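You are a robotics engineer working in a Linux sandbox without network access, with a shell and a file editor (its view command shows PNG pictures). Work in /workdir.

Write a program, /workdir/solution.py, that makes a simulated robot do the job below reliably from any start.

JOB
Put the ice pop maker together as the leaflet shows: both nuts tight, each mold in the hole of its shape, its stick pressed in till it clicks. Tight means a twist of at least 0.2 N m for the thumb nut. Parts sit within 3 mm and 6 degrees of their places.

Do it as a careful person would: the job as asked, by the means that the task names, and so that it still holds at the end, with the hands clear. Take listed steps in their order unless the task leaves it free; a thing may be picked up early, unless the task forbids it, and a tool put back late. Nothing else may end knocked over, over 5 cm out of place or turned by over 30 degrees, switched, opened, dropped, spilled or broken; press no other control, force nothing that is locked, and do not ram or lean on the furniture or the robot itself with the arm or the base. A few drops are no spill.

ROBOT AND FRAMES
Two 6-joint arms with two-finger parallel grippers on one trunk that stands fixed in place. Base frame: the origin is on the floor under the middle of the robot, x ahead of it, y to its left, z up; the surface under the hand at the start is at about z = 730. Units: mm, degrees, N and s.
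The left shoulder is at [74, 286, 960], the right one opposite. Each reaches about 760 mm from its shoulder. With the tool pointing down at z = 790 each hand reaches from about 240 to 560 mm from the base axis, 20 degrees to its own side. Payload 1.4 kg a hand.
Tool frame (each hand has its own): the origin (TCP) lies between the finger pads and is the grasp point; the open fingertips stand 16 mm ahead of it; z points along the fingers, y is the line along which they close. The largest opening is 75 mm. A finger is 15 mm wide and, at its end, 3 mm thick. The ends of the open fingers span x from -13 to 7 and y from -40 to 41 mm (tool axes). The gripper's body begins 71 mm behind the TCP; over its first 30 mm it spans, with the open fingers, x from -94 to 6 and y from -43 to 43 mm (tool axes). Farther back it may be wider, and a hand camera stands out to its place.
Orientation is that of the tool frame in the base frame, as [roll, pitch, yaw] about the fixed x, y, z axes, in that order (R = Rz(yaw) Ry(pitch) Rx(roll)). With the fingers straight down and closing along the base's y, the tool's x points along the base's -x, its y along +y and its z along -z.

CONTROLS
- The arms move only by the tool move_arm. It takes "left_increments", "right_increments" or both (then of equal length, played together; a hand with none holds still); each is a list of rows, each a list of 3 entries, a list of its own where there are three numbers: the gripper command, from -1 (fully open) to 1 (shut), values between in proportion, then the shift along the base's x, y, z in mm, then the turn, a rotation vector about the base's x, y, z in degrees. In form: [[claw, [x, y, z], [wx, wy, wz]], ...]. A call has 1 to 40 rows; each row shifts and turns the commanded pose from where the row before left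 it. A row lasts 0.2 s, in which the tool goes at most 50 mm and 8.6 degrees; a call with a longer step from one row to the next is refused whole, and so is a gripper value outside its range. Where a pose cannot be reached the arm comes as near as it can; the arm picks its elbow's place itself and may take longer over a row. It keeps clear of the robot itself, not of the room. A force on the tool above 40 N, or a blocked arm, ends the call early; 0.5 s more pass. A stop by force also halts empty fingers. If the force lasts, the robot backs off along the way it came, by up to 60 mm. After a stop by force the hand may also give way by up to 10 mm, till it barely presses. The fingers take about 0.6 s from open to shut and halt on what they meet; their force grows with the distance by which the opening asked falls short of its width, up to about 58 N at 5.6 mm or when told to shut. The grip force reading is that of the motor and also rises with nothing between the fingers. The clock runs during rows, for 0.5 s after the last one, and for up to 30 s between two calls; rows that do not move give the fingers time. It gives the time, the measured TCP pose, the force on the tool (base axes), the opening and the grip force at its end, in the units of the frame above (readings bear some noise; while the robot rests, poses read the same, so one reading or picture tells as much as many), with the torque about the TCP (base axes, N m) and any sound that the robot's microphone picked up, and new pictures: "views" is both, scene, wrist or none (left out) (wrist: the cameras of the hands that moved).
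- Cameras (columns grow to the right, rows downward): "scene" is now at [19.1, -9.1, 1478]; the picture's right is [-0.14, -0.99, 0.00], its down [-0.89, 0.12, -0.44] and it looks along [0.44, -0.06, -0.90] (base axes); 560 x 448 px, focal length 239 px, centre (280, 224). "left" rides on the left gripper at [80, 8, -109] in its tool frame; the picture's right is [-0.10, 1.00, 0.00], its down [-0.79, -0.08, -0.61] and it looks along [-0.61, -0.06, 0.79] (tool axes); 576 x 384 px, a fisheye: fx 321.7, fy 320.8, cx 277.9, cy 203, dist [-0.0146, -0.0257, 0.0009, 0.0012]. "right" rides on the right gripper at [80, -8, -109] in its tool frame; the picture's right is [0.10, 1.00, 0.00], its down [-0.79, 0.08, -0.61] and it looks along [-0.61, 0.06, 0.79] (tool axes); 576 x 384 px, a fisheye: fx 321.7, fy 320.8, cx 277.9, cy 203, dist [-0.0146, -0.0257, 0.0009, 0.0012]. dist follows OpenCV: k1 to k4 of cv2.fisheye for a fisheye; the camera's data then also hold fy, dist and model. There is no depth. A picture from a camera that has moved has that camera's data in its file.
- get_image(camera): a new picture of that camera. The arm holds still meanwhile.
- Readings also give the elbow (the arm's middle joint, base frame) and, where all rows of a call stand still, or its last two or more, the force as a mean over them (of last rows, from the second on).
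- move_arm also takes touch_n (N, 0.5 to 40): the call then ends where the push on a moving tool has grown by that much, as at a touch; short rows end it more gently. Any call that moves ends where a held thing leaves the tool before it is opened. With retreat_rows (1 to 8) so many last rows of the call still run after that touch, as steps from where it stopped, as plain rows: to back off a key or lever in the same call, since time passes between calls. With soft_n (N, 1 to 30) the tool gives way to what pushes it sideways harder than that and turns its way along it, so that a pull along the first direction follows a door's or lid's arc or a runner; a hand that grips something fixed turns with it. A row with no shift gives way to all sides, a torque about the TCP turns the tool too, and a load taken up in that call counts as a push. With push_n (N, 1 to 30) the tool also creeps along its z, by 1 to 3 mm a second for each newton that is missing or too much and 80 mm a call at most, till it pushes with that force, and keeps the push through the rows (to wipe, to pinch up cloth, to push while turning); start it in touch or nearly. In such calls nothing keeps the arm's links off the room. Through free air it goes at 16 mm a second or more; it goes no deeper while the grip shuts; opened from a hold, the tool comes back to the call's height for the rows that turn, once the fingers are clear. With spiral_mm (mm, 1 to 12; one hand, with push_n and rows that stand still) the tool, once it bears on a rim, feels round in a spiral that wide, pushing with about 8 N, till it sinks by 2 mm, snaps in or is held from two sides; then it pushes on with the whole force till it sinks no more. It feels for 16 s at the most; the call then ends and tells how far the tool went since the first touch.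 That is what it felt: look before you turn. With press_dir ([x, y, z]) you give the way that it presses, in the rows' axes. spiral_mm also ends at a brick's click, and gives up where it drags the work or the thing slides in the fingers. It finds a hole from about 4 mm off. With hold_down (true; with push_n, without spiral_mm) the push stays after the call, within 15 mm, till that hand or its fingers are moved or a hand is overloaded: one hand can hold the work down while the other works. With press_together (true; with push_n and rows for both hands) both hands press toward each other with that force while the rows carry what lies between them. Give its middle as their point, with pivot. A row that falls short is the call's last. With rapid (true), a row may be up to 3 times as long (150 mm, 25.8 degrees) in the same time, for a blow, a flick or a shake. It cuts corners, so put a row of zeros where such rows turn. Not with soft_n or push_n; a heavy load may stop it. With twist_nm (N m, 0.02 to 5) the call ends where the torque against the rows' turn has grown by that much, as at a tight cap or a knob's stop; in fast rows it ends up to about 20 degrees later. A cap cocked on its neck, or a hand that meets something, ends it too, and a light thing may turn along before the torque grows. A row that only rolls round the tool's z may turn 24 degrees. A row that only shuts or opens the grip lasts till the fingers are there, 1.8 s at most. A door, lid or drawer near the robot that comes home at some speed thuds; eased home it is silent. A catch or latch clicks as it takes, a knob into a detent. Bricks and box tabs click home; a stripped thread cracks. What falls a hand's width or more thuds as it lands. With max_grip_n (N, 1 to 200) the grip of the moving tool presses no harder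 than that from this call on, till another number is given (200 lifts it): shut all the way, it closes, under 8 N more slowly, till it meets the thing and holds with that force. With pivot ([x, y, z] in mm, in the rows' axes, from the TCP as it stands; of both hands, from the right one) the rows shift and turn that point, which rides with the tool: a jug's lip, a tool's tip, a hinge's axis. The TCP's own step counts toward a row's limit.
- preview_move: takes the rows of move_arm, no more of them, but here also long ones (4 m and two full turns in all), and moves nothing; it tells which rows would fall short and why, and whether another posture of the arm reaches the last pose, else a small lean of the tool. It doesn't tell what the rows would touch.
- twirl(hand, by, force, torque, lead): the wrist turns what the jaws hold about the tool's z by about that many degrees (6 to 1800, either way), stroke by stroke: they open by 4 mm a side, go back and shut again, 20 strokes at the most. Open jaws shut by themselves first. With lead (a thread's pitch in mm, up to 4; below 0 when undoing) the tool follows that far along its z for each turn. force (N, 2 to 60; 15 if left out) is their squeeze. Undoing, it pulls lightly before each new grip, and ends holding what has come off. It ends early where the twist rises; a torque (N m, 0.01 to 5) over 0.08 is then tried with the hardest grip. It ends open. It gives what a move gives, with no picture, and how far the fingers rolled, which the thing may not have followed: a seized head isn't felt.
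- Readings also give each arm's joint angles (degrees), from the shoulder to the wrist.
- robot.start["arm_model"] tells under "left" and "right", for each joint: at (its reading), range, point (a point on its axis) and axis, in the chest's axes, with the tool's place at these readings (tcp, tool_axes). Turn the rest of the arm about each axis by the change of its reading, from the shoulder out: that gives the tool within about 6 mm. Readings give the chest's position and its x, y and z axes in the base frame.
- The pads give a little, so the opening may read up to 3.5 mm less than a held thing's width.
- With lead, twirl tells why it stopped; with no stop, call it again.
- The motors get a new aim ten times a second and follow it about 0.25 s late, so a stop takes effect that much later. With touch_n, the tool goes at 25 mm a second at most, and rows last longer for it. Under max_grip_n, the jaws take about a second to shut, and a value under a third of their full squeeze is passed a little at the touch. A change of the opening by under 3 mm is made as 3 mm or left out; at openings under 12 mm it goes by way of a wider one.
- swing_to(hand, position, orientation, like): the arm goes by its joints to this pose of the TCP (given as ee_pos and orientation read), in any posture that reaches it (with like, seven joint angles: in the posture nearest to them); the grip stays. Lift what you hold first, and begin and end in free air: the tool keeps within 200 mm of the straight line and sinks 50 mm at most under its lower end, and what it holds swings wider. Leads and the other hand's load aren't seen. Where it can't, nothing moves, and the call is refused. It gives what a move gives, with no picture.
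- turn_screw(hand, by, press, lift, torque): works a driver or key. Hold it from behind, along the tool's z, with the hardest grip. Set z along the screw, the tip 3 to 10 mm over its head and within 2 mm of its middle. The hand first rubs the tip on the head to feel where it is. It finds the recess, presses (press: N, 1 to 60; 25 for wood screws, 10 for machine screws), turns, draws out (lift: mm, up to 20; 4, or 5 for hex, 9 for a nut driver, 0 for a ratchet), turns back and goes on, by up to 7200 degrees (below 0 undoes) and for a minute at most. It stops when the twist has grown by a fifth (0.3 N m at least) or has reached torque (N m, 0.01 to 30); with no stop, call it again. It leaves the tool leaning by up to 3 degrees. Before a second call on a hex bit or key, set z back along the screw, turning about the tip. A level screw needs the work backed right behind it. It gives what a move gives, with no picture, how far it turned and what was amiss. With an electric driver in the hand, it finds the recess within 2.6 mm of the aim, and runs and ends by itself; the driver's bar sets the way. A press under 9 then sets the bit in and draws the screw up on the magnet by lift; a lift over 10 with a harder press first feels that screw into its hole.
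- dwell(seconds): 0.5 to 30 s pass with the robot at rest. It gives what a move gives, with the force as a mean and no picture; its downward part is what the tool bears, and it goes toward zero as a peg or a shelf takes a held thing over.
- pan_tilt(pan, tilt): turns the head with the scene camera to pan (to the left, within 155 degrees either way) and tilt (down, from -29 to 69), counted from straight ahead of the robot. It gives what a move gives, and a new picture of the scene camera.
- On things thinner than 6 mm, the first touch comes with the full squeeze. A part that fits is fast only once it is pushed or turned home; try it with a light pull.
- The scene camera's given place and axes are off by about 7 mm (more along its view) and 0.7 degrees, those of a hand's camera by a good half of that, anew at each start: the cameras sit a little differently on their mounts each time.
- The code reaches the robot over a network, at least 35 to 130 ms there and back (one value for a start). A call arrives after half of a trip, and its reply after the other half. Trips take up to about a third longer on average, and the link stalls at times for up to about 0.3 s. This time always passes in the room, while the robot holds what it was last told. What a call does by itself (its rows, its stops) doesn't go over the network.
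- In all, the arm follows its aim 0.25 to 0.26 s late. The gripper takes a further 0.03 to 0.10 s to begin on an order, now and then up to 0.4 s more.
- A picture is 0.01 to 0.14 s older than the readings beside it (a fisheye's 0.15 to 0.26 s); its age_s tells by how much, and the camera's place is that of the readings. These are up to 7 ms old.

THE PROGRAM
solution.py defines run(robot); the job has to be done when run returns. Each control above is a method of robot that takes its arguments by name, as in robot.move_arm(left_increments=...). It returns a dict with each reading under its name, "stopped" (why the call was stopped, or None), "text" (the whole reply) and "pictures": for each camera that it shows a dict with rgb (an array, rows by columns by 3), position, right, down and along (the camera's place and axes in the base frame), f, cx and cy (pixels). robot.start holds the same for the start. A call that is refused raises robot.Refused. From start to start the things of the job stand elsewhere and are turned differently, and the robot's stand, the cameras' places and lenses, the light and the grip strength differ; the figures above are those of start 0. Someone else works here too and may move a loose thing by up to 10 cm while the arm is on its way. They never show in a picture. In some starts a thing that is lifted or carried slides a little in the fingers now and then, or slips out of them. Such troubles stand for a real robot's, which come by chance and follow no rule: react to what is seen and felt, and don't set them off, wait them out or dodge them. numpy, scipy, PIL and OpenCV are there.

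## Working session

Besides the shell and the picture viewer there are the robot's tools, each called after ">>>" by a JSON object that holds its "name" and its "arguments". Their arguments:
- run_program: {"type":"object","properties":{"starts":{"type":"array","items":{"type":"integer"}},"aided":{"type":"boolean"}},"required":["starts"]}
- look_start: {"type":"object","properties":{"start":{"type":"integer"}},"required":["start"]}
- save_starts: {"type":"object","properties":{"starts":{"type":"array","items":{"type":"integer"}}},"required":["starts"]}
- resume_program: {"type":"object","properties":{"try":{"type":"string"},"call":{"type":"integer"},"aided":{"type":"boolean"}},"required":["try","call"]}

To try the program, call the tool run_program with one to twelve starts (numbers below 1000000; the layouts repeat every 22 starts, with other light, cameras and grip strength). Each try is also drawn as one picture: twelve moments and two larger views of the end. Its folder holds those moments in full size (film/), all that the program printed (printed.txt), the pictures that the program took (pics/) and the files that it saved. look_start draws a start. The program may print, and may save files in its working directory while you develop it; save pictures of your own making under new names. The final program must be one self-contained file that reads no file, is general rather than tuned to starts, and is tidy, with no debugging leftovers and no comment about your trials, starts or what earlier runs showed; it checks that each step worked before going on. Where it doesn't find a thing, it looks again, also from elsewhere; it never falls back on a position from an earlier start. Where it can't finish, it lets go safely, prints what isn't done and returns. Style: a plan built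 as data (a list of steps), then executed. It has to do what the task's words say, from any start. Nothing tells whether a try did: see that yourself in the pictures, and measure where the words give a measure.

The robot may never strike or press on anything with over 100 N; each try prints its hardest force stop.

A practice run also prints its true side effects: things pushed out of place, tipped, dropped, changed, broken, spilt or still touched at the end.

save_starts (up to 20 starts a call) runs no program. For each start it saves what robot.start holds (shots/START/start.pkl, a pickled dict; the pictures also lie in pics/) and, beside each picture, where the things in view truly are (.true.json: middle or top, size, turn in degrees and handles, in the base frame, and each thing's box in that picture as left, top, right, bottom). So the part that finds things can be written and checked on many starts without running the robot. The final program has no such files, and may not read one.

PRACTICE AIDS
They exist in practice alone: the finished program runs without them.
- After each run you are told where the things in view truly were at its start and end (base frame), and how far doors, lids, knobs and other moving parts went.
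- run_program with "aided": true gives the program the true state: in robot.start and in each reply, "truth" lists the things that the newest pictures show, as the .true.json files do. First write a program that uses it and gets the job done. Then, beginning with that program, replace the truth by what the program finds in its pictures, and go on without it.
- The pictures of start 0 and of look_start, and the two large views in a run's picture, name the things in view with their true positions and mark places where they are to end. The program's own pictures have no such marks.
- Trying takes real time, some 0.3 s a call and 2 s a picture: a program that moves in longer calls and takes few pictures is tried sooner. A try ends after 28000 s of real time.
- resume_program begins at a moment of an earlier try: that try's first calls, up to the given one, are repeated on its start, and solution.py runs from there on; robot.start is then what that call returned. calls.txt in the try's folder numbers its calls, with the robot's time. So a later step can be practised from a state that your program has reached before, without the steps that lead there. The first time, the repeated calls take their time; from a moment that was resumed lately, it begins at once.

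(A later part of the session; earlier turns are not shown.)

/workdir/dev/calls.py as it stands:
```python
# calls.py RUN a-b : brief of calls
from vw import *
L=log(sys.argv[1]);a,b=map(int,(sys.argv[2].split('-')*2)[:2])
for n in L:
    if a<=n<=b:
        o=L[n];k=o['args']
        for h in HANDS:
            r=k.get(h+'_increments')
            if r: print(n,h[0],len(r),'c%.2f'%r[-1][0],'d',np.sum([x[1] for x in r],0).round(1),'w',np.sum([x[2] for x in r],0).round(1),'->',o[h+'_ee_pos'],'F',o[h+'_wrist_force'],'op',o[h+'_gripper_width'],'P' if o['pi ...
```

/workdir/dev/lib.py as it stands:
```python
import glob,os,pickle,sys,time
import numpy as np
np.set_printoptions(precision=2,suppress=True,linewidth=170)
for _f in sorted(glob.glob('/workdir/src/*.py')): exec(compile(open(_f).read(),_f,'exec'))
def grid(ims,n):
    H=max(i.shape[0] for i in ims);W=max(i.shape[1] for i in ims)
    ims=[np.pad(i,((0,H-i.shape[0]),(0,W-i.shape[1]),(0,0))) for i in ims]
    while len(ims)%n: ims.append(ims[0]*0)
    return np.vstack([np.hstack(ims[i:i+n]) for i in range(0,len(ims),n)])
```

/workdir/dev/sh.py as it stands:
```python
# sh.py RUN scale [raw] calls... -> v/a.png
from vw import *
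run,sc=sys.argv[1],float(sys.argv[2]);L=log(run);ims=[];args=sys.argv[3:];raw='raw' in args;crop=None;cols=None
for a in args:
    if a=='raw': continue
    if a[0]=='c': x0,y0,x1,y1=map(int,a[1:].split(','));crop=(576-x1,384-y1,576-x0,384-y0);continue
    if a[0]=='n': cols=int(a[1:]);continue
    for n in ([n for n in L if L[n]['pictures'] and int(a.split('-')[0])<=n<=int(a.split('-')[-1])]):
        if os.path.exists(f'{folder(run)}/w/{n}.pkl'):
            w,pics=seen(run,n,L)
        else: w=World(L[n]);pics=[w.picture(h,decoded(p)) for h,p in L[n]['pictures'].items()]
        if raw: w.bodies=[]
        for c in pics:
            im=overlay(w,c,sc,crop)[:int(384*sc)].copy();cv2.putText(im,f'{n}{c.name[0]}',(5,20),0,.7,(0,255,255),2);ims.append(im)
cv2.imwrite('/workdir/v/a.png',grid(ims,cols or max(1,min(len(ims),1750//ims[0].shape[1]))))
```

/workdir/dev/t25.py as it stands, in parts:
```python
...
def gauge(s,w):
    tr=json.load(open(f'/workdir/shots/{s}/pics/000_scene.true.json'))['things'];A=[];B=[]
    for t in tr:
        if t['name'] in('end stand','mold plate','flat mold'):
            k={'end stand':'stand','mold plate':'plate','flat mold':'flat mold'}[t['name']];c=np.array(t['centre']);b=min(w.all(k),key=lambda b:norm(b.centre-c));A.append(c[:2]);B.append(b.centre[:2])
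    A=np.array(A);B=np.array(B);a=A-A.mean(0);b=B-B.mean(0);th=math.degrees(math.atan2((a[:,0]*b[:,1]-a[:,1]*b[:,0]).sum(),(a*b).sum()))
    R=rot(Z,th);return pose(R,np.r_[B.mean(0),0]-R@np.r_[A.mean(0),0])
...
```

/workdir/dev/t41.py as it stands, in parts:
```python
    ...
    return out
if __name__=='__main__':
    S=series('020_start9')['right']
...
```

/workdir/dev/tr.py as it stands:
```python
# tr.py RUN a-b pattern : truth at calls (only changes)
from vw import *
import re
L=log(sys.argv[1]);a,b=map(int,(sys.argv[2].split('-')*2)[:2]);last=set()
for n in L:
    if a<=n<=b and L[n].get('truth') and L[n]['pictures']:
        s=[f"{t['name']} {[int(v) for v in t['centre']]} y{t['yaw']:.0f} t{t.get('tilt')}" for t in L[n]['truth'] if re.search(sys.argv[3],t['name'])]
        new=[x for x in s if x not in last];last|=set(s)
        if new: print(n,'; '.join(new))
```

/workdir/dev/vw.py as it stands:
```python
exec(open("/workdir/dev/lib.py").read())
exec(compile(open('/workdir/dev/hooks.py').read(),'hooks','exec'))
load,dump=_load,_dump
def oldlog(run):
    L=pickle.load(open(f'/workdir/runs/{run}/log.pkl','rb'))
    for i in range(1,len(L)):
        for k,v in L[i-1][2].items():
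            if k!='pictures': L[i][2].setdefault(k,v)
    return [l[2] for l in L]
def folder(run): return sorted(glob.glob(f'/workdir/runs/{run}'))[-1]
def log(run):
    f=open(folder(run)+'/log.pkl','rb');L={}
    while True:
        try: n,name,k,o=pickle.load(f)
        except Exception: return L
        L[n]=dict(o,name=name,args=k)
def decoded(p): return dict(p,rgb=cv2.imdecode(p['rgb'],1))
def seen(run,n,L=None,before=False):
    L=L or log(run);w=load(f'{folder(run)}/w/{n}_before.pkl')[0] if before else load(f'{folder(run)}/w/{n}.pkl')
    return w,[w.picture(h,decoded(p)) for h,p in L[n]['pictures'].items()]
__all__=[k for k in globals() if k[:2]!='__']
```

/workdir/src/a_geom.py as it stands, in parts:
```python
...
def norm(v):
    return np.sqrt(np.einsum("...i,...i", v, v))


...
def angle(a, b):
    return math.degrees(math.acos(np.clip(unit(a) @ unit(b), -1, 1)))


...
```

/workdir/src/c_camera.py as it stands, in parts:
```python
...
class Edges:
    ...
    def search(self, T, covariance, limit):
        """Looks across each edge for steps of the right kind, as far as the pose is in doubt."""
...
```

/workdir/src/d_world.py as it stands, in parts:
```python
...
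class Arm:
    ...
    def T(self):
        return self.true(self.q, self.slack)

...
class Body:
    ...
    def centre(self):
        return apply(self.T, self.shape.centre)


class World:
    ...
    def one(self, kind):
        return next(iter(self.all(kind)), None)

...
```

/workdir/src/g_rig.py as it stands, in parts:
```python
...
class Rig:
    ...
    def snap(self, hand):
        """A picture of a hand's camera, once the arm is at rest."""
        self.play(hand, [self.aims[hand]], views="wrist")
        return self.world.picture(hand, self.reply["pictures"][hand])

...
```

```bash
cd /workdir/dev && cut -c1-170 ../runs/023_start0/out.txt | sed 's/right T \[[^]]*\]//'
```

```text
  [617] pinch flat stick at [ 464. -271.  799.] right w11 z82 t30 c0.3 exit [ 0.  0. 70.]
  [623] pinch -> opening 11.1
  [628] take -> sup 0.81/79 off plan [-1.3  0.3 -0.5 -0.6 -0.7 -0.2]
== [637] t=1333.7 cpu=11 over
[638] F0 gone 5.3  lag [-1.11  1.03  0.52] [-0.34  0.14 -0.57] F [1.1, 0.4, 0.3] [0.02, 0.02, 0.02] w 11.1 48.4
   tip [-0.3 -0.1 65.4] cap [  0.1   0.3 127.8] plate [-0. -0.  1.] mold [0.   0.01 1.  ] grip [39.5  0.3 78.9]
[640] F0 gone 6.5  lag [-0.91  0.93 -3.58] [-0.44  0.22 -0.62] F [1.3, 0.0, 3.2] [-0.06, 0.04, -0.02] w 11.1 48.2
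   tip [-0.5 -0.2 64.6] cap [ -0.3   0.6 127. ] plate [-0. -0.  1.] mold [0.   0.01 1.  ] grip [39.6  0.1 78.8]
[642] F1.5 gone 7.5  lag [ -4.56  -2.16 -11.52] [-1.67  1.87 -0.74] F [-0.4, 0.3, 2.3] [-0.01, 0.04, 0.04] w 11.1 48.5
   tip [-1.  -0.5 64.2] cap [ -0.3   1.1 126.6] plate [-0. -0.  1.] mold [0.   0.01 1.  ] grip [39.9 -0.6 78.8]
[644] F3.0 gone 8.2  lag [ -9.25  -5.26 -19.36] [-2.7   3.19 -0.79] F [0.8, -0.6, 4.7] [-0.02, 0.02, 0.0] w 11.1 48.9
   tip [-1.3 -0.7 64.1] cap [ -0.4   1.  126.5] plate [-0. -0.  1.] mold [0.   0.01 1.  ] grip [40.2 -0.6 78.7]
[646] F4.5 gone 9.7  lag [-13.88  -8.84 -25.98] [-3.74  4.59 -0.88] F [1.3, 0.2, 6.0] [0.01, 0.02, -0.06] w 11.1 48.2
   tip [-1.  -0.7 63.4] cap [ -0.4   1.  125.8] plate [-0. -0.  1.] mold [-0.    0.01  1.  ] grip [39.7 -0.7 78.7]
[648] F6.0 gone 12.4  lag [-18.36 -12.24 -31.8 ] [-4.78  5.9  -1.02] F [1.4, 0.8, 5.5] [0.03, 0.03, 0.04] w 11.1 48.0
   tip [-1.2 -0.5 61.1] cap [ -0.3   1.2 123.5] plate [-0. -0.  1.] mold [-0.    0.01  1.  ] grip [40.  -0.7 78.7]
[650] F6.0 gone 15.1  lag [-18.41 -12.54 -31.81] [-4.78  5.9  -1.02] F [1.5, 0.3, 6.3] [0.04, -0.03, -0.03] w 11.1 48.1
   tip [-0.8 -0.3 58.3] cap [ -0.2   1.2 120.7] plate [-0. -0.  1.] mold [-0.    0.01  1.  ] grip [39.9 -0.5 78.7]
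[652] F6.0 gone 16.7  lag [-18.56 -12.63 -32.91] [-4.78  5.99 -0.97] F [1.7, 0.5, 8.4] [-0.01, -0.03, 0.02] w 11.1 48.1
   tip [-1.  -0.6 56.8] cap [ -0.2   1.3 119.2] plate [-0. -0.  1.] mold [-0.    0.01  1.  ] grip [39.9 -0.7 78.5]
[654] F7.5 gone 17.5  lag [-23.57 -15.38 -40.61] [-5.94  7.37 -1.14] F [1.8, 0.7, 9.1] [-0.04, -0.01, 0.0] w 11.1 48.3
   tip [-0.8 -0.3 56.6] cap [ -0.1   1.3 119. ] plate [-0. -0.  1.] mold [-0.    0.01  1.  ] grip [39.5 -0.2 78.9]
[656] F9.0 gone 18.4  lag [-28.16 -19.29 -47.29] [-7.    8.59 -1.32] F [0.4, -0.6, 10.3] [0.0, -0.02, -0.01] w 11.1 48.4
   tip [-0.4  0.  56.5] cap [  0.    1.5 118.9] plate [-0. -0.  1.] mold [-0.    0.01  1.  ] grip [39.6  0.  78.8]
[658] F10.5 gone 19.2  lag [-32.85 -22.98 -53.73] [-8.06  9.88 -1.44] F [4.7, 1.2, 13.3] [-0.03, 0.03, 0.01] w 11.1 48.0
   tip [-0.5 -0.1 56. ] cap [  0.1   1.6 118.4] plate [-0.   -0.01  1.  ] mold [-0.    0.01  1.  ] grip [39.7 -0.3 79. ]
[660] F12.0 gone 20.6  lag [-38.07 -26.37 -59.65] [-9.02 11.1  -1.41] F [-1.4, -1.3, 12.5] [0.03, -0.06, -0.02] w 11.1 48.5
   tip [-0.4 -0.5 55.9] cap [  0.3   1.7 118.2] plate [ 0.   -0.01  1.  ] mold [0.   0.01 1.  ] grip [39.4 -0.8 78.8]
[662] F13.5 gone 21.2  lag [-43.8  -30.44 -66.14] [-10.3   12.47  -1.55] F [-2.0, -1.6, 13.1] [0.04, -0.1, -0.1] w 11.1 48.2
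   tip [-0.4 -0.5 55.8] cap [  0.2   2.2 118.2] plate [ 0.01 -0.01  1.  ] mold [0.01 0.01 1.  ] grip [39.4 -0.9 78.8]
[664] F15.0 gone 21.5  lag [-49.24 -34.23 -72.1 ] [-11.47  14.01  -1.59] F [2.1, 0.3, 16.0] [0.02, -0.06, -0.03] w 11.1 47.7
   tip [-0.9 -0.6 55.8] cap [  0.    2.6 118.1] plate [ 0.01 -0.01  1.  ] mold [0.01 0.   1.  ] grip [40.3 -0.7 78.6]
[666] F16.5 gone 25.2  lag [-54.37 -38.1  -74.52] [-12.45  15.21  -1.64] F [1.1, 0.7, 15.7] [0.08, -0.11, -0.02] w 11.1 48.5
   tip [-1.4 -0.4 50.6] cap [  0.1   1.6 113. ] plate [ 0.   -0.01  1.  ] mold [0.   0.01 1.  ] grip [40.1 -0.4 78.7]
[668] F16.5 gone 32.7  lag [-55.11 -38.72 -72.67] [-12.26  14.96  -1.71] F [1.9, -0.1, 15.6] [0.07, -0.08, -0.03] w 11.1 47.9
   tip [-1.3 -0.6 42.8] cap [  0.1   1.1 105.1] plate [-0.   -0.01  1.  ] mold [-0.  0.  1.] grip [39.9 -0.6 78.8]
[670] F15.0 gone 39.2  lag [-50.71 -34.9  -68.39] [-11.08  13.69  -1.63] F [2.6, -0.1, 14.3] [0.06, -0.04, 0.05] w 11.1 47.7
   tip [-1.6 -0.7 35.7] cap [-0.5  1.1 98.1] plate [-0.   -0.01  1.  ] mold [0.   0.01 1.  ] grip [39.7 -0.6 78.6]
[672] F15.0 gone 46.2  lag [-51.55 -35.33 -67.82] [-10.98  13.62  -1.59] F [1.9, 0.2, 13.6] [0.11, -0.04, -0.05] w 11.1 48.5
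   tip [-2.9 -1.1 28.9] cap [-1.3  0.7 91.3] plate [-0.01 -0.01  1.  ] mold [-0.    0.01  1.  ] grip [40.7 -0.6 78. ]
  [674] heard: snap [[3.3, 0.5, 17.6]]
[674] F15.0 gone 49.8  lag [-52.4  -36.06 -70.83] [-10.98  13.71  -1.54] F [3.3, 0.5, 17.6] [-0.23, 0.19, 0.05] w 11.1 47.7
   tip [-2.3 -1.  27.6] cap [-1.   0.7 89.9] plate [-0.01 -0.01  1.  ] mold [-0.    0.01  1.  ] grip [40.4 -0.2 78. ]
(np.float64(0.22980124008663014), np.float64(0.7256178348631721), 1.9847271284649601)
  [679] pressing -> left t17 w27.0
  [691] stopped: stopped in row 6 (left hand): the arm was blocked (hand on something outside); the commanded pose is now the measured one
  [694] press_home -> [ 0.6 -0.3  1.9]
```

```bash
cd /workdir
grep -h "heard" runs/02[01]_start*/out.txt | cut -c1-80; for s in 15 21; do echo "--- $s"; cut -c1-150 runs/021_start$s/out.txt | grep -v "^  \[[0-9]*\] \(take\|pinch\) ->" | awk '/place far round mold/{exit} {print}' | grep -v adopt | head -75; done
```

```text
  [743] heard: snap [[5.3, 0.1, 26.4]]
  [786] heard: snap [[1.5, 0.0, 19.0]]
  [572] heard: snap [[5.1, 1.4, 19.8]]
  [614] heard: snap [[4.5, 1.1, 17.7]]
  [799] heard: snap [[6.3, 1.1, 28.2]]
  [845] heard: snap [[5.9, 1.1, 27.0]]
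  [713] heard: snap [[7.5, 1.0, 26.4]]
  [752] heard: snap [[3.7, -0.3, 23.6]]
  [633] heard: snap [[3.4, -0.1, 20.9]]
  [684] heard: snap [[4.7, 1.5, 18.1]]
--- 15
== [0] t=0 cpu=1 survey #0
== [26] t=57.9 cpu=30 draw near base #0
  [26] drag [-30.   0.   0.]
  [26] pinch base at [ 441. -156.  748.] right w21 z32 t0 c0.2 exit None
  [38] drag -> base [ 430.4 -152.3  747.6] z[ 0. -0.  1.] x[-0.06  1.    0.  ] sup 0.88/241
== [38] t=108.1 cpu=32 stand up sticks #0
== [38] t=108.1 cpu=40 place left stand #0
  [38] pinch stand at [ 392. -540.  780.] right w12 z56 t15 c0.0 exit [ 0.  0. 25.]
  [49] insert t14
  [57] wiggle [-0.4, 0.0, -0.2]
  [70] wiggle [-0.5, 1.5, 6.0]
  [71] insert -> [2.1 8.1 0.8]
place left stand, attempt 1: the stand does not sit in its place
== [75] t=180.7 cpu=45 place left stand #1
  [75] pinch stand at [423. -35. 802.] right w12 z56 t15 c0.2 exit [ 0.  0. 25.]
  [85] insert t18
  [89] wiggle [1.9, 2.3, -0.3]
  [92] insert -> [0.9 2.4 0.1]
  [96] set_in -> [1.2 0.6 0.6] sup 0.82/78
== [96] t=211.0 cpu=46 place right stand #0
  [96] pinch stand at [ 486. -540.  781.] right w12 z56 t15 c0.1 exit [ 0.  0. 25.]
  [109] insert t14
  [116] wiggle [-0.6, 0.0, 0.6]
  [119] insert -> [ 1.8 -2.2  0.4]
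place right stand, attempt 1: the stand does not sit in its place
== [123] t=257.6 cpu=48 place right stand #1
  [123] pinch stand at [ 440. -270.  791.] right w12 z56 t1 c0.2 exit [ 0.  0. 30.]
  [134] insert t1
  [139] wiggle [0.7, 0.0, -0.5]
  [142] insert -> [ 1.5 -3.7  0.2]
place right stand, attempt 2: the stand does not sit in its place
== [147] t=294.2 cpu=50 place right stand #2
  [147] pinch stand at [ 439. -270.  790.] right w12 z56 t17 c0.3 exit [ 0.  0. 35.]
  [156] insert t14
  [167] wiggle [1.5, 0.4, 8.6]
  [168] insert -> [ 2.6 -1.4  0.7]
  [172] set_in -> [ 0.3 -0.5  0.4] sup 0.83/77
== [172] t=328.8 cpu=51 place top plate #0
  [172] pinch plate at [391. 219. 761.] left w46 z16 t45 c3.1 exit [ 0.  0. 75.]
  [184] low ['square mold 0.18/29?', 'square stick 0.33/27']
place top plate, attempt 1: the square mold is not where it was
  [185] find_again square mold [390.8  46.8 782.9] z[-0.  0.  1.] x[-0.  1. -0.] sup 0.18/29
  [189] low ['square mold 0.43/26?']
  [191] low ['square mold 0.53/29?']
  [193] low ['square mold 0.60/9?']
  [196] low ['square mold 0.76/113?']
  [198] low ['square mold 0.77/74?']
  [200] low ['square mold 0.79/64?']
  [231] low ['square stick 0.32/27']
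  [233] low ['square stick 0.34/27']
  [235] low ['square stick 0.32/27']
== [246] t=516.3 cpu=78 place top plate #1
  [246] insert t45
  [255] insert -> [ 0.3 -0.3  0.3]
  [259] low ['square mold 0.04/25']
  [259] set_in -> [ 0.5 -0.6  0.2] sup 0.81/465
== [259] t=549.6 cpu=78 screw right nut #0
  [259] pinch nut at [ 301. -572.  747.] right w25 z11 t3 c0.2 exit [ 0.  0. 25.]
  [272] insert t1
  [277] wiggle [0.5, 0.6, 4.6]
  [289] wiggle [-0.1, 0.7, 2.1]
  [298] wiggle [0.1, 1.2, 4.7]
  [311] wiggle [0.0, 0.4, 3.4]
  [319] wiggle [0.2, 0.4, 6.0]
  [327] wiggle [-0.4, -0.3, 5.7]
screw right nut, attempt 1: the nut does not go in
== [353] t=726.3 cpu=86 screw right nut #1
  [353] insert t3
  [359] insert -> [0.9 0.5 0.5]
  [413] stopped: stopped in row 21 (right hand): the torque grew by the amount asked; the commanded pose is now the measured one
  [415] tighten sweep 58
  [426] tighten -> True
== [429] t=906.8 cpu=87 screw left nut #0
  [429] pinch nut at [ 232. -561.  739.] right w25 z14 t4 c0.7 exit [ 0.  0. 25.]
  [442] insert t0
--- 21
== [0] t=0 cpu=1 survey #0
  [18] low ['plate 0.23/159']
== [26] t=58.6 cpu=31 draw near base #0
  [26] drag [-60.   0.   0.]
  [26] pinch base at [ 441. -120.  748.] left w21 z32 t0 c0.4 exit None
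  [41] drag -> base [ 400.3 -116.2  747.6] z[ 0. -0.  1.] x[-0.06  1.    0.  ] sup 0.92/292
== [41] t=116.7 cpu=32 stand up sticks #0
== [41] t=116.7 cpu=42 place left stand #0
  [41] pinch stand at [ 379. -506.  782.] right w12 z56 t15 c0.0 exit [ 0.  0. 25.]
  [54] insert t14
  [60] wiggle [-0.3, -0.4, -0.5]
  [63] insert -> [0.5 1.9 0.1]
  [67] set_in -> [ 0.8 -0.2  0.4] sup 0.80/78
== [67] t=174.2 cpu=45 place right stand #0
  [67] pinch stand at [ 475. -508.  781.] right w12 z56 t15 c0.1 exit [ 0.  0. 25.]
  [78] insert t12
  [85] insert -> [0.7 3.  0.2]
  [89] set_in -> [0.8 0.1 0. ] sup 0.78/79
== [89] t=210.1 cpu=48 place top plate #0
place top plate, attempt 1: no way is found to bring the plate to its place
== [90] t=213.5 cpu=49 place top plate #1
place top plate, attempt 2: no way is found to bring the plate to its place
== [90] t=213.5 cpu=49 place top plate #2
place top plate, attempt 3: no way is found to bring the plate to its place
== [90] t=213.5 cpu=50 place top plate #3
  [90] pinch plate at [390. 255. 761.] left w46 z16 t30 c3.0 exit [ 0.  0. 75.]
  [104] insert t30
  [115] insert -> [ 0.8 -1.   0.1]
  [119] set_in -> [ 0.3 -0.6  0.3] sup 0.80/481
== [119] t=262.6 cpu=52 screw right nut #0
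  [119] pinch nut at [ 277. -504.  747.] right w25 z11 t3 c0.3 exit [ 0.  0. 25.]
  [131] insert t3
  [137] wiggle [0.0, 0.7, 2.5]
  [146] wiggle [-0.5, 0.0, 2.6]
  [156] wiggle [-0.5, -0.3, 1.7]
  [157] insert -> [1.1 0.8 0.1]
  [211] stopped: stopped in row 4 (right hand): the torque grew by the amount asked; the commanded pose is now the measured one
  [213] tighten sweep 59
  [223] tighten -> True
== [226] t=510.9 cpu=67 screw left nut #0
screw left nut, attempt 1: no way is found to bring the nut to its place
== [226] t=510.9 cpu=78 screw left nut #1
screw left nut, attempt 2: no way is found to bring the nut to its place
== [226] t=510.9 cpu=87 screw left nut #2
screw left nut, attempt 3: no way is found to bring the nut to its place
== [226] t=510.9 cpu=97 screw left nut #3
screw left nut, attempt 4: no way is found to bring the nut to its place
== [226] t=510.9 cpu=107 screw left nut #4
screw left nut, attempt 5: no way is found to bring the nut to its place
== [226] t=510.9 cpu=116 screw left nut #5
screw left nut, attempt 6: no way is found to bring the nut to its place
== [226] t=510.9 cpu=126 screw left nut #6
screw left nut, attempt 7: no way is found to bring the nut to its place
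== [227] t=544.7 cpu=136 end
```

```bash
cd /workdir/dev && python3 tr.py 021_start15 26-172 "stand|base" | cut -c1-200 | head -40; python3 calls.py 021_start15 50-75 | cut -c1-130; python3 sh.py 021_start15 0.8 n4 51-147
```

```text
26 freezer base [440, -165, 747] y-90 t0; end stand [390, -550, 782] y-90 t0; end stand [485, -550, 782] y-90 t0
38 freezer base [429, -162, 747] y-87 t0
49 end stand [388, -549, 807] y-90 t1
51 end stand [418, -42, 829] y-87 t1
61 end stand [419, -45, 823] y-87 t1
75 end stand [430, -43, 799] y-87 t13
85 end stand [429, -44, 825] y-87 t13
87 end stand [423, -44, 818] y-88 t10
96 end stand [422, -44, 794] y-87 t0
109 end stand [482, -549, 807] y-90 t1
111 end stand [435, -278, 827] y-87 t1
123 end stand [436, -279, 794] y-87 t0
134 end stand [435, -282, 824] y-87 t1
136 end stand [433, -280, 825] y-87 t2
156 end stand [433, -280, 829] y-86 t1
158 end stand [432, -280, 825] y-88 t2
172 end stand [436, -280, 794] y-87 t0
50 r 31 c1.00 d [ 26.9 523.3  14.5] w [3.4 0.8 3.3] -> [413.7, -34.0, 850.6] F [0.3, 0.1, 0.1] op 11.0   
51 r 1 c1.00 d [0. 0. 0.] w [0. 0. 0.] -> [413.7, -34.1, 850.5] F [0.2, -0.2, -0.2] op 11.0 P  
52 r 4 c1.00 d [  1.6  -4.9 -14.4] w [-0.3  0.2 -0.3] -> [415.0, -39.4, 835.3] F [0.3, 0.9, 0.4] op 11.0   
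53 r 2 c1.00 d [1.8 3.2 3.8] w [ 1.  -0.4  0. ] -> [415.9, -37.6, 835.4] F [0.3, -1.0, -0.4] op 11.0   
54 r 2 c1.00 d [-0.5  1.3  2.9] w [ 0.5 -0.   0.4] -> [416.2, -36.1, 835.4] F [0.6, 0.8, -0.1] op 11.0   
55 r 2 c1.00 d [-0.7 -1.   2.2] w [-0.3  0.1 -0.3] -> [415.2, -37.9, 836.0] F [0.7, 0.5, -1.3] op 11.0   
56 r 2 c1.00 d [0.3 1.8 1.3] w [-0.1 -0.5  0.3] -> [415.0, -36.7, 836.7] F [1.1, -0.6, -1.4] op 11.0   
57 r 5 c1.00 d [  0.   0. -10.] w [0. 0. 0.] -> [417.8, -34.0, 835.3] F [-0.4, 0.0, -0.2] op 11.0   
58 r 14 c1.00 d [0. 0. 0.] w [0. 0. 0.] -> [416.2, -36.3, 832.9] F [-1.0, -1.3, -1.4] op 11.0   
59 r 5 c1.00 d [ 0.  0. 10.] w [0. 0. 0.] -> [416.4, -36.7, 839.3] F [-1.2, 0.4, -1.3] op 11.0   
60 r 2 c1.00 d [-2.3  1.1  4.6] w [-0.2  0.3  0.1] -> [414.9, -36.3, 844.5] F [-0.8, -0.5, -0.2] op 11.0   
61 r 1 c1.00 d [0. 0. 0.] w [0. 0. 0.] -> [415.0, -36.2, 844.5] F [-1.2, -0.8, -0.3] op 11.0 P  
62 r 3 c1.00 d [-1.7  1.5 -5.6] w [ 0.8 -0.3 -0.3] -> [414.0, -34.2, 839.1] F [0.3, 0.8, -0.6] op 11.0   
63 r 2 c1.00 d [ 1.7 -3.1  0.2] w [ 0.3  0.2 -0.6] -> [413.4, -34.0, 839.3] F [2.7, 1.7, -1.4] op 11.0   
64 r 2 c1.00 d [ 2.1 -3.6 -1.2] w [-0.8  0.1  0.1] -> [414.9, -38.4, 838.7] F [-1.8, -0.5, 0.2] op 11.0   
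65 r 2 c1.00 d [-2.7  3.5 -1.2] w [-0.5  0.1  0.7] -> [415.0, -36.2, 840.3] F [-1.5, -1.0, -0.9] op 11.0   
66 r 2 c1.00 d [-1.6  1.2 -1.1] w [ 0.3 -0.1  0.3] -> [413.9, -34.4, 838.0] F [0.4, 1.0, -0.9] op 11.0   
67 r 2 c1.00 d [ 1.8 -2.8  2.2] w [ 0.3  0.3 -0.5] -> [414.3, -36.5, 837.9] F [0.5, 0.2, -0.4] op 11.0   
68 r 5 c1.00 d [  0.   0. -10.] w [0. 0. 0.] -> [415.2, -35.7, 833.1] F [0.4, 0.8, 0.2] op 11.0   
69 r 3 c1.00 d [ -1.   -2.  -10.5] w [-0.4  0.5 -0.4] -> [414.0, -35.8, 829.3] F [-0.6, -0.7, 3.3] op 11.0   
70 r 3 c1.00 d [ 0.   0.  -5.6] w [0. 0. 0.] -> [414.2, -35.8, 828.9] F [-0.5, 1.5, 6.0] op 11.0   
71 r 14 c1.00 d [0. 0. 0.] w [0. 0. 0.] -> [413.3, -35.0, 829.4] F [-0.3, 0.5, 4.9] op 11.0   
72 r 5 c1.00 d [ 0.   0.  10.1] w [0. 0. 0.] -> [413.7, -36.8, 830.4] F [-1.7, -2.2, 0.4] op 11.0   
73 r 2 c0.41 d [0. 0. 0.] w [0. 0. 0.] -> [413.2, -37.5, 825.9] F [-0.8, -0.1, 0.4] op 22.0   
74 r 8 c0.41 d [-13.7   1.8  52.5] w [ 0.1 -0.4  0.3] -> [398.5, -36.7, 876.3] F [4.4, 2.9, 1.3] op 22.0   
75 r 1 c0.41 d [0. 0. 0.] w [0. 0. 0.] -> [398.8, -36.9, 876.1] F [0.8, 1.3, 0.3] op 22.0 P  
```

View /workdir/v/a.png

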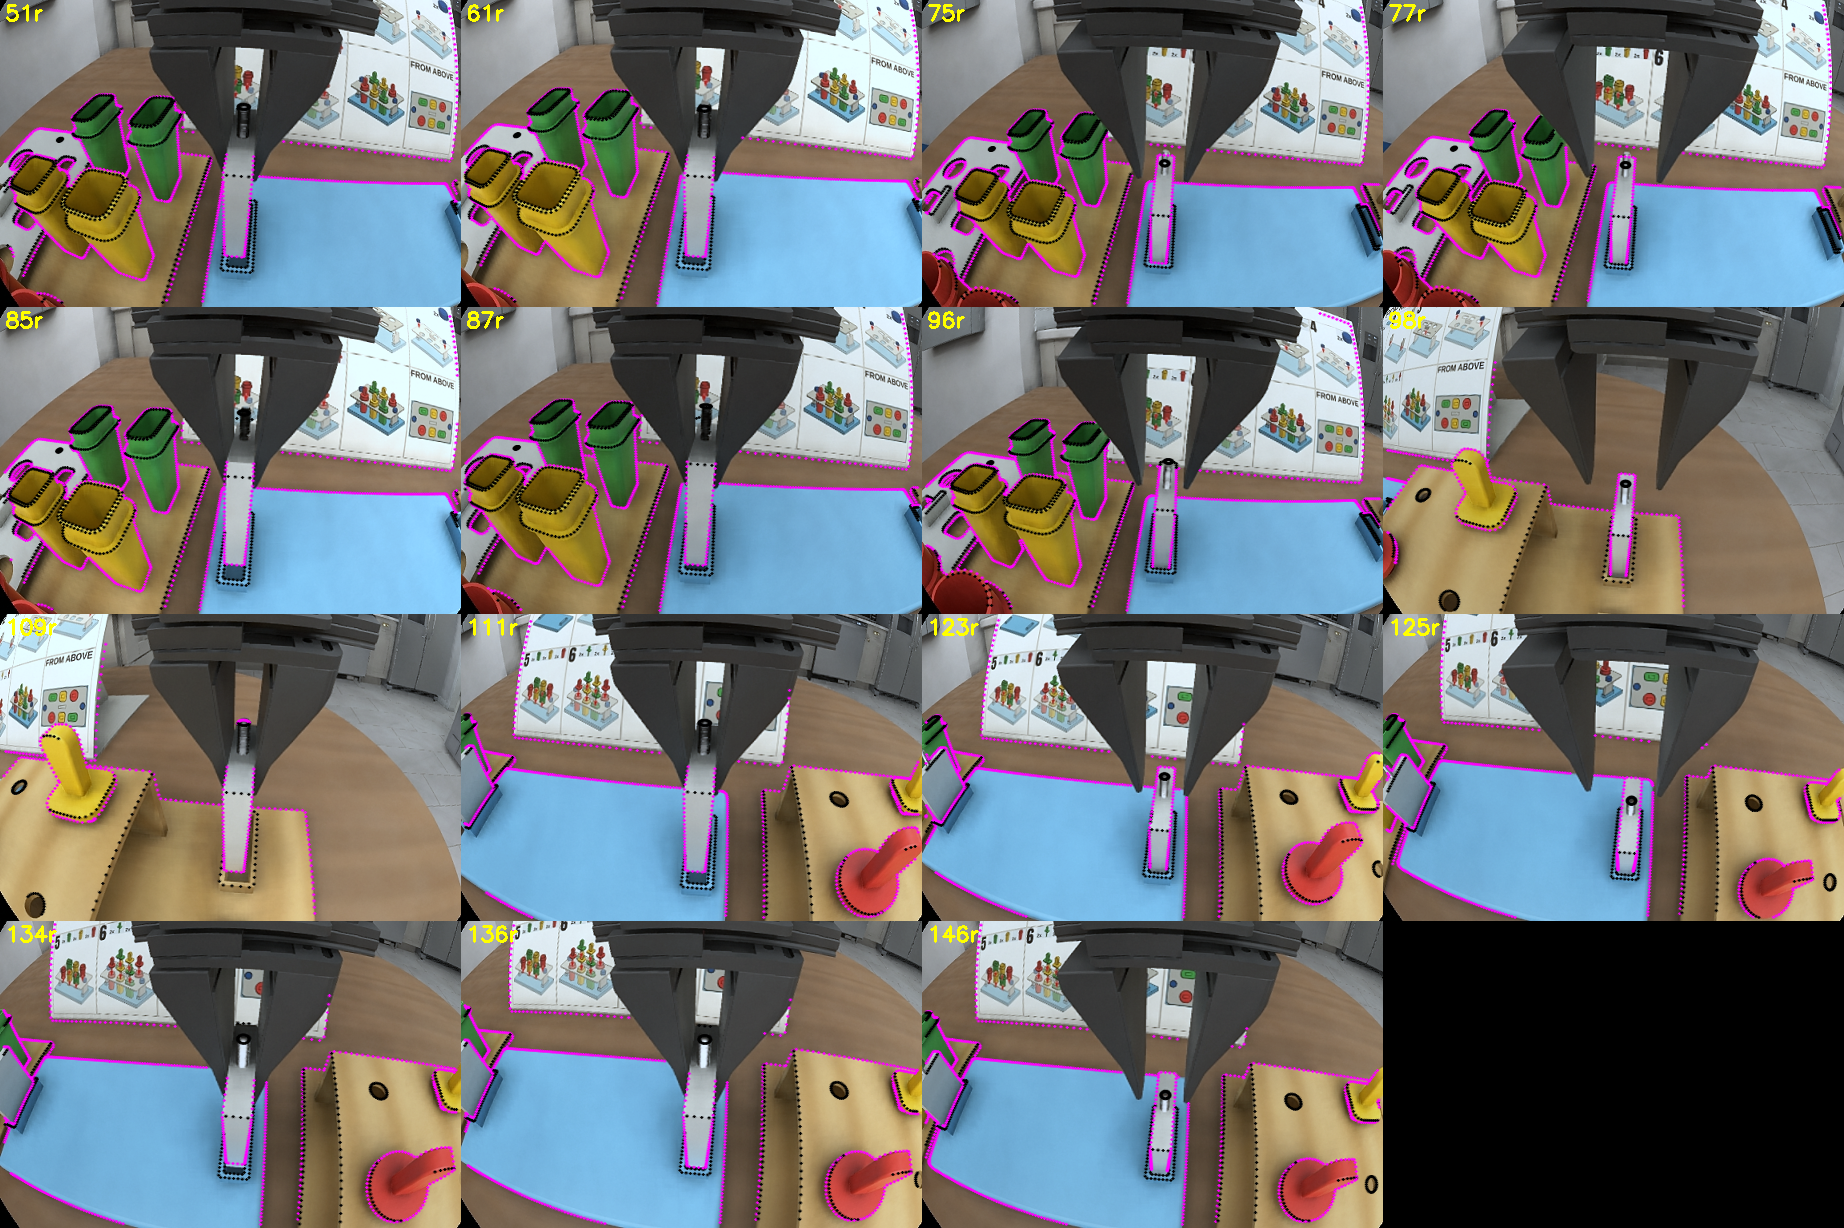

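```bash
cd /workdir/dev && cat tr.py | head -30; sed -n 60,174p ../src/c_camera.py
```

```text
# tr.py RUN a-b pattern : truth at calls (only changes)
from vw import *
import re
L=log(sys.argv[1]);a,b=map(int,(sys.argv[2].split('-')*2)[:2]);last=set()
for n in L:
    if a<=n<=b and L[n].get('truth') and L[n]['pictures']:
        s=[f"{t['name']} {[int(v) for v in t['centre']]} y{t['yaw']:.0f} t{t.get('tilt')}" for t in L[n]['truth'] if re.search(sys.argv[3],t['name'])]
        new=[x for x in s if x not in last];last|=set(s)
        if new: print(n,'; '.join(new))
        if self.lens is None:
            return unit(np.c_[flat, np.ones(len(flat))]) @ self.T[:3, :3].T
        a = off = norm(flat) + 1e-9
        for _ in range(8):
            a = a + off - self.bent(a)
        return np.c_[flat * (np.sin(a) / off)[:, None], np.cos(a)] @ self.T[:3, :3].T

    def at_height(self, pixels, z):
        rays = self.rays(pixels)
        return self.T[:3, 3] + rays * ((z - self.T[2, 3]) / np.minimum(rays[:, 2], -1e-3))[:, None]

    def hide(self, clouds, margin):
        """Notes that convex pieces of the robot, each a cloud of points, hide what lies behind them."""
        for cloud in clouds:
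            cloud = cloud[unit(cloud - self.T[:3, 3]) @ self.T[:3, 2] > 0.1]
            if len(cloud) > 2:
                outline = cv2.convexHull(self.pixels(cloud).clip(-2000, 2000).round().astype(np.int32))
                mask = cv2.fillConvexPoly(np.zeros(self.cover.shape, np.uint8), outline, 1)
                mask = cv2.polylines(mask, [outline], True, 1, 2 * margin) > 0
                self.cover[mask] = np.minimum(self.cover[mask], norm(cloud - self.T[:3, 3]).min())

    def shows(self, pixels, distances):
        """Whether what lies that far off at these pixels is in the picture and not behind the robot."""
        inside = ((pixels > 4) & (pixels < self.size - 5)).all(-1)
        if self.lens is not None:
            inside &= norm((pixels - self.middle) / self.focal) < 0.98
        whole = np.clip(pixels + 0.5, 0, self.size - 1).astype(int)
        return inside & (self.cover[whole[..., 1], whole[..., 0]] > distances)


def depth_of(shape, T, eye, rays):
    """How far rays from the eye go before they meet a shape at pose T."""
    depth = np.full(len(rays), np.inf)
    to_centre = apply(T, shape.centre) - eye
    near = to_centre @ to_centre - (rays @ to_centre) ** 2 < (shape.radius + 1) ** 2
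    if near.any():
        depth[near] = shape.depth(apply(invert(T), eye), rays[near] @ T[:3, :3])
    return depth


class Edges:
    """The edges of a shape that a picture should show: outlines, and borders of lit top faces."""

    def __init__(self, picture, shape, T, others):
        self.picture, self.shape = picture, shape
        eye = picture.T[:3, 3]
        to_eye = apply(invert(T), eye) - shape.points
        front_a, front_b = (to_eye * shape.faces_a).sum(1) > 0, (to_eye * shape.faces_b).sum(1) > 0
        up_a, up_b = shape.faces_a @ T[2, :3], shape.faces_b @ T[2, :3]
        outline = front_a != front_b
        lit = (np.maximum(up_a * front_a, up_b * front_b) > 0.8) & (abs(up_a - up_b) > 0.6)
        i = np.flatnonzero(outline | lit)
        points = apply(T, shape.points[i])
        shown = picture.shows(picture.pixels(points), norm(points - eye))
        i, points = i[shown], points[shown]
        distance, rays = norm(points - eye), unit(points - eye)
        darker = (shape.faces_a[i] - shape.faces_b[i]) * np.sign(up_b - up_a)[i, None]
        away = np.where(outline[i, None], shape.faces_a[i] + shape.faces_b[i], darker) @ T[:3, :3].T
        across = np.cross(rays, shape.tangents[i] @ T[:3, :3].T)
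        spacing = norm(across) * shape.shares[i] * shape.step * picture.focal[0] / distance
        across = unit(across) * np.sign((across * away).sum(1))[:, None]
        outer = unit(rays + across * 2.5 / picture.focal[0])
        seen = depth_of(shape, T, eye, rays) > distance - 1.5
        behind = depth_of(shape, T, eye, outer)
        alike = np.isfinite(behind)
        for other, T_other in others:
            j = np.flatnonzero(seen)
            both = depth_of(other, T_other, eye, np.vstack([rays[j], outer[j]])).reshape(2, -1)
            seen[j] = (both[0] > distance[j] - 1.5) & (both[1] > distance[j] - 8)
            alike[j] = np.where(both[1] < behind[j], other.colour == shape.colour, alike[j])
            behind[j] = np.minimum(behind[j], both[1])
        by_colour = outline[i] & ~alike
        self.index, self.by_colour = i, by_colour
        self.across, self.weights = across @ T[:3, :3], np.minimum(spacing / 4, 1.0)
        self.keep(seen & (by_colour | lit[i]))

    def keep(self, which):
        self.index, self.by_colour = self.index[which], self.by_colour[which]
        self.across, self.weights = self.across[which], self.weights[which]

    def search(self, T, covariance, limit):
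        """Looks across each edge for steps of the right kind, as far as the pose is in doubt."""
        picture, shape = self.picture, self.shape
        points = apply(T, shape.points[self.index])
        pixels = picture.pixels(points)
        slopes = np.stack([picture.pixels(points + 0.01 * axis) - pixels for axis in (X, Y, Z)], 2) / 0.01
        along = unit((slopes @ (shape.tangents[self.index] @ T[:3, :3].T)[..., None])[..., 0])
        normal = along[:, ::-1] * (1, -1)
        normal *= np.sign((normal * (slopes @ (self.across @ T[:3, :3].T)[..., None])[..., 0]).sum(1))[:, None]
        slopes = (normal[..., None] * slopes).sum(1)
        J = self.jacobian = np.c_[slopes, np.cross(points - apply(T, shape.centre), slopes) * RAD, self.by_colour]
        self.reach = math.ceil(np.clip(2.2 * np.sqrt(np.percentile((J @ covariance * J).sum(1), 90)), 3, limit))
        offsets = np.arange(-self.reach - 2.5, self.reach + 2.6, 0.5)
        line = pixels[:, None] + normal[:, None] * offsets[:, None]
        rgb = sum(sample(picture.rgb, line + along[:, None] * aside, cv2.INTER_CUBIC) for aside in (-1.2, 0, 1.2)) / 3
        rgb = rgb.clip(0)
        step = rgb[:, 5:-3] - rgb[:, 3:-5]
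        strength = np.where(self.by_colour[:, None], norm(step), -step.sum(2) / math.sqrt(3))
        value, (least, drop) = feature(shape.colour, rgb), COLOURS[shape.colour][1:]
        inside, outside = value[:, 1:-9], value[:, 9:-1]
        gate = np.where(self.by_colour[:, None], ramp(inside - outside, drop / 2, drop), 1.0)
        gate *= ramp(np.maximum(inside, value[:, 3:-7]), least - drop / 2, least)
        gate *= picture.shows(line[:, 5:-5], norm(points - picture.T[:3, 3])[:, None])
        before, peak, after = strength[:, :-2], strength[:, 1:-1], strength[:, 2:]
        top = (peak > before) & (peak >= after)
        self.found = offsets[5:-5] + top * 0.25 * (before - after) / np.minimum(before - 2 * peak + after, -1e-6)
        self.trust = top * gate * ramp(peak, 3, 12) * (1 + peak / 30)
        best = np.argsort(-self.trust, axis=1)[:, :6]
        self.found, self.trust = np.take_along_axis(self.found, best, 1), np.take_along_axis(self.trust, best, 1)

    def match(self, expected, spread):
        """Where each edge most likely lies, given where it is expected, and its weight."""
        odds = self.trust * np.exp(-0.5 * ((self.found - expected[:, None]) / spread) ** 2)
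        total = odds.sum(1) + 1e-9
        return (odds * self.found).sum(1) / total, self.weights * total / (total + 0.25)
```

```bash
cd /workdir/dev && cat > err.py <<'E'
# err.py RUN [a-b] [regex]: error of (held body - base or plate) against truth at each look, in base axes
from vw import *
import re
NAME={'stand':'end stand','nut':'thumb nut','plate':'mold plate','base':'freezer base'}
def tname(k): return NAME.get(k,k.replace(' stick',' pop stick'))
def truth_of(L,n,b):
    ts=[t for t in L[n].get('truth') or [] if t['name']==tname(b.kind)]
    t=min(ts,key=lambda t:norm(np.array(t['centre'])-b.centre),default=None)
    return t if t and norm(np.array(t['centre'])-b.centre)<25 else None
if __name__=='__main__':
  L=log(sys.argv[1]);a,b=map(int,(sys.argv[2] if len(sys.argv)>2 else '0-9999').split('-'));rx=sys.argv[3] if len(sys.argv)>3 else '.'
  for n in L:
    f=f'{folder(sys.argv[1])}/w/{n}.pkl'
    if a<=n<=b and os.path.exists(f):
        w=load(f);ref=w.one('base');t0=truth_of(L,n,ref)
        if t0: off=ref.centre-np.array(t0['centre'])-(0,0,.5)
        for body in w.bodies:
            if body.arm and re.search(rx,body.kind) and t0:
                t=truth_of(L,n,body)
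                if t and norm(body.centre[:2]-ref.centre[:2])<160: print(n,body.kind,(body.centre-off-t['centre']).round(1),'tilt',round(angle(body.T[:3,2],Z),1),t.get('tilt'),f'sup {body.support:.2f}/{body.evidence:.0f}','sd',np.sqrt(np.diag(w.P)[body.slot][:3]).round(1))
E
grep -q "import os" lib.py || sed -i '1a import os' vw.py; for s in 0 3 9 15 21; do echo "-- $s"; python3 err.py 021_start$s 0-480 "stand|nut|plate"; done
```

```text
-- 0
40 stand [ 0.2  0.2 -1.5] tilt 0.7 3 sup 0.65/72 sd [0.2 0.5 0.6]
63 stand [0.5 0.4 0. ] tilt 1.1 2 sup 0.76/75 sd [0.1 0.4 0.5]
93 plate [-0.2  0.1 -0.6] tilt 1.2 1 sup 0.83/378 sd [0.2 0.1 0.2]
118 nut [ 0.4 -0.1 -0.5] tilt 1.3 2 sup 0.63/30 sd [0.5 0.2 0.8]
247 nut [-1.   1.5  0.6] tilt 4.3 5 sup 0.64/30 sd [0.5 0.2 0.8]
-- 3
93 stand [-0.2  1.   1.2] tilt 0.5 2 sup 0.79/71 sd [0.2 0.4 0.4]
117 stand [1.1 0.8 0.7] tilt 0.8 2 sup 0.77/66 sd [0.3 0.5 0.3]
145 plate [-0.2 -0.2 -1.1] tilt 1.3 1 sup 0.68/366 sd [0.2 0.1 0.2]
171 nut [ 0.3  0.3 -0.4] tilt 0.3 1 sup 0.52/32 sd [0.5 0.3 0.8]
251 nut [ 3.9 -0.3 -0. ] tilt 2.0 1 sup 0.35/35 sd [3.4 0.4 1.8]
269 nut [ 1.7 -0.6 -1.2] tilt 0.8 0 sup 0.64/37 sd [0.7 0.2 0.7]
288 nut [-0.1  0.5 -0.8] tilt 1.9 2 sup 0.70/30 sd [0.5 0.2 0.7]
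-- 9
65 stand [-1.1 -0.2  1.2] tilt 0.6 3 sup 0.73/68 sd [0.2 0.5 0.5]
86 stand [ 0.7 -0.6  1.1] tilt 0.7 3 sup 0.81/67 sd [0.2 0.5 0.3]
113 plate [ 0.  -1.  -0.7] tilt 1.9 2 sup 0.72/352 sd [0.3 0.1 0.2]
125 plate [ 0.6 -0.6 -0.8] tilt 0.7 1 sup 0.69/351 sd [0.3 0.1 0.2]
135 plate [-0.  -1.8 -0.4] tilt 0.5 1 sup 0.71/350 sd [0.3 0.1 0.2]
145 plate [ 0.3 -1.8 -0.3] tilt 0.4 0 sup 0.72/352 sd [0.3 0.1 0.2]
172 nut [ 0.2 -1.3  1.3] tilt 2.0 5 sup 0.64/32 sd [0.5 0.2 0.8]
182 nut [ 0.2 -1.6  1. ] tilt 1.6 4 sup 0.62/32 sd [0.5 0.2 0.8]
189 nut [-0.3 -1.5  1. ] tilt 0.6 3 sup 0.65/31 sd [0.5 0.2 0.8]
200 nut [ 0.  -1.5  0.7] tilt 1.1 2 sup 0.65/32 sd [0.5 0.2 0.8]
292 nut [-0.9 -0.2 -0.4] tilt 100.5 100 sup 0.89/21 sd [0.7 1.3 0.3]
294 nut [-1.7 -1.1  1. ] tilt 99.7 100 sup 0.84/29 sd [0.8 0.5 0.9]
302 nut [-0.1  0.1 -0.1] tilt 100.9 100 sup 0.56/23 sd [0.8 0.5 0.7]
304 nut [0.6 0.7 0.4] tilt 88.0 91 sup 0.58/24 sd [0.8 0.4 0.7]
306 nut [-0.1 -0.9  0.9] tilt 87.9 91 sup 0.73/23 sd [0.4 0.4 1. ]
315 nut [-1.3 -0.6  0.6] tilt 87.1 87 sup 0.84/21 sd [0.3 0.6 0.9]
317 nut [-1.3 -0.1  0.1] tilt 1.2 1 sup 0.76/31 sd [0.3 0.5 0.8]
-- 15
51 stand [ 2.8 -0.3 -3.4] tilt 0.4 1 sup 0.83/71 sd [0.2 0.4 0.4]
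61 stand [ 4.3  0.1 -5.4] tilt 1.0 1 sup 0.84/71 sd [0.2 0.4 0.4]
85 stand [-2.9 -0.2  1. ] tilt 4.0 13 sup 0.73/71 sd [0.2 0.6 0.6]
87 stand [-1.7  0.1  1.9] tilt 6.2 10 sup 0.85/65 sd [0.3 0.4 0.3]
111 stand [ 2.1 -0.1 -2.8] tilt 0.5 1 sup 0.82/71 sd [0.2 0.4 0.4]
134 stand [ 2.2  0.5 -2.4] tilt 2.8 1 sup 0.69/65 sd [0.2 0.5 0.5]
136 stand [ 1.5 -0.5 -4.2] tilt 2.0 2 sup 0.69/66 sd [0.2 0.5 0.5]
156 stand [ 2.4  0.1 -2.9] tilt 1.8 1 sup 0.78/71 sd [0.2 0.6 0.6]
158 stand [ 0.9  0.  -2.4] tilt 1.0 2 sup 0.80/72 sd [0.2 0.5 0.5]
249 plate [ 0.2 -0.4 -0.1] tilt 2.1 2 sup 0.65/378 sd [0.1 0.3 0.2]
274 nut [ 0.1 -0.4 -0.8] tilt 1.3 5 sup 0.70/34 sd [0.1 0.5 0.7]
282 nut [-0.2 -0.9 -0.1] tilt 1.3 4 sup 0.70/35 sd [0.1 0.5 0.7]
295 nut [-0.3 -1.1  0.2] tilt 1.1 3 sup 0.71/34 sd [0.1 0.5 0.7]
304 nut [-0.2 -1.   0.5] tilt 0.3 3 sup 0.71/34 sd [0.1 0.5 0.7]
317 nut [-0.7 -0.4  0. ] tilt 0.8 3 sup 0.70/34 sd [0.1 0.5 0.7]
324 nut [-0.3 -0.8 -0.6] tilt 1.3 4 sup 0.73/33 sd [0.1 0.5 0.7]
351 nut [-0.3  0.8 -1.5] tilt 3.4 3 sup 0.60/32 sd [0.2 0.4 0.7]
355 nut [ 0.1 -0.9 -1. ] tilt 1.3 1 sup 0.65/31 sd [0.2 0.4 0.7]
444 nut [ 0.3  0.3 -1.5] tilt 2.0 5 sup 0.57/40 sd [0.5 0.1 0.7]
453 nut [-0.7 -0.3 -1.1] tilt 2.2 5 sup 0.68/42 sd [0.5 0.1 0.7]
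-- 21
56 stand [-0.8  0.4  2. ] tilt 0.4 1 sup 0.80/72 sd [0.1 0.4 0.5]
80 stand [-1.3  0.6  1.8] tilt 0.4 2 sup 0.79/73 sd [0.1 0.4 0.5]
106 plate [-0.2  0.5 -0. ] tilt 1.8 2 sup 0.80/440 sd [0.1 0.2 0.2]
133 nut [-0.4 -0.3 -0.8] tilt 0.9 1 sup 0.68/32 sd [0.2 0.5 0.8]
142 nut [-0.9 -0.2 -0.8] tilt 0.6 0 sup 0.66/32 sd [0.2 0.5 0.8]
150 nut [-0.6  0.  -1.3] tilt 0.2 0 sup 0.62/34 sd [0.2 0.5 0.8]
```

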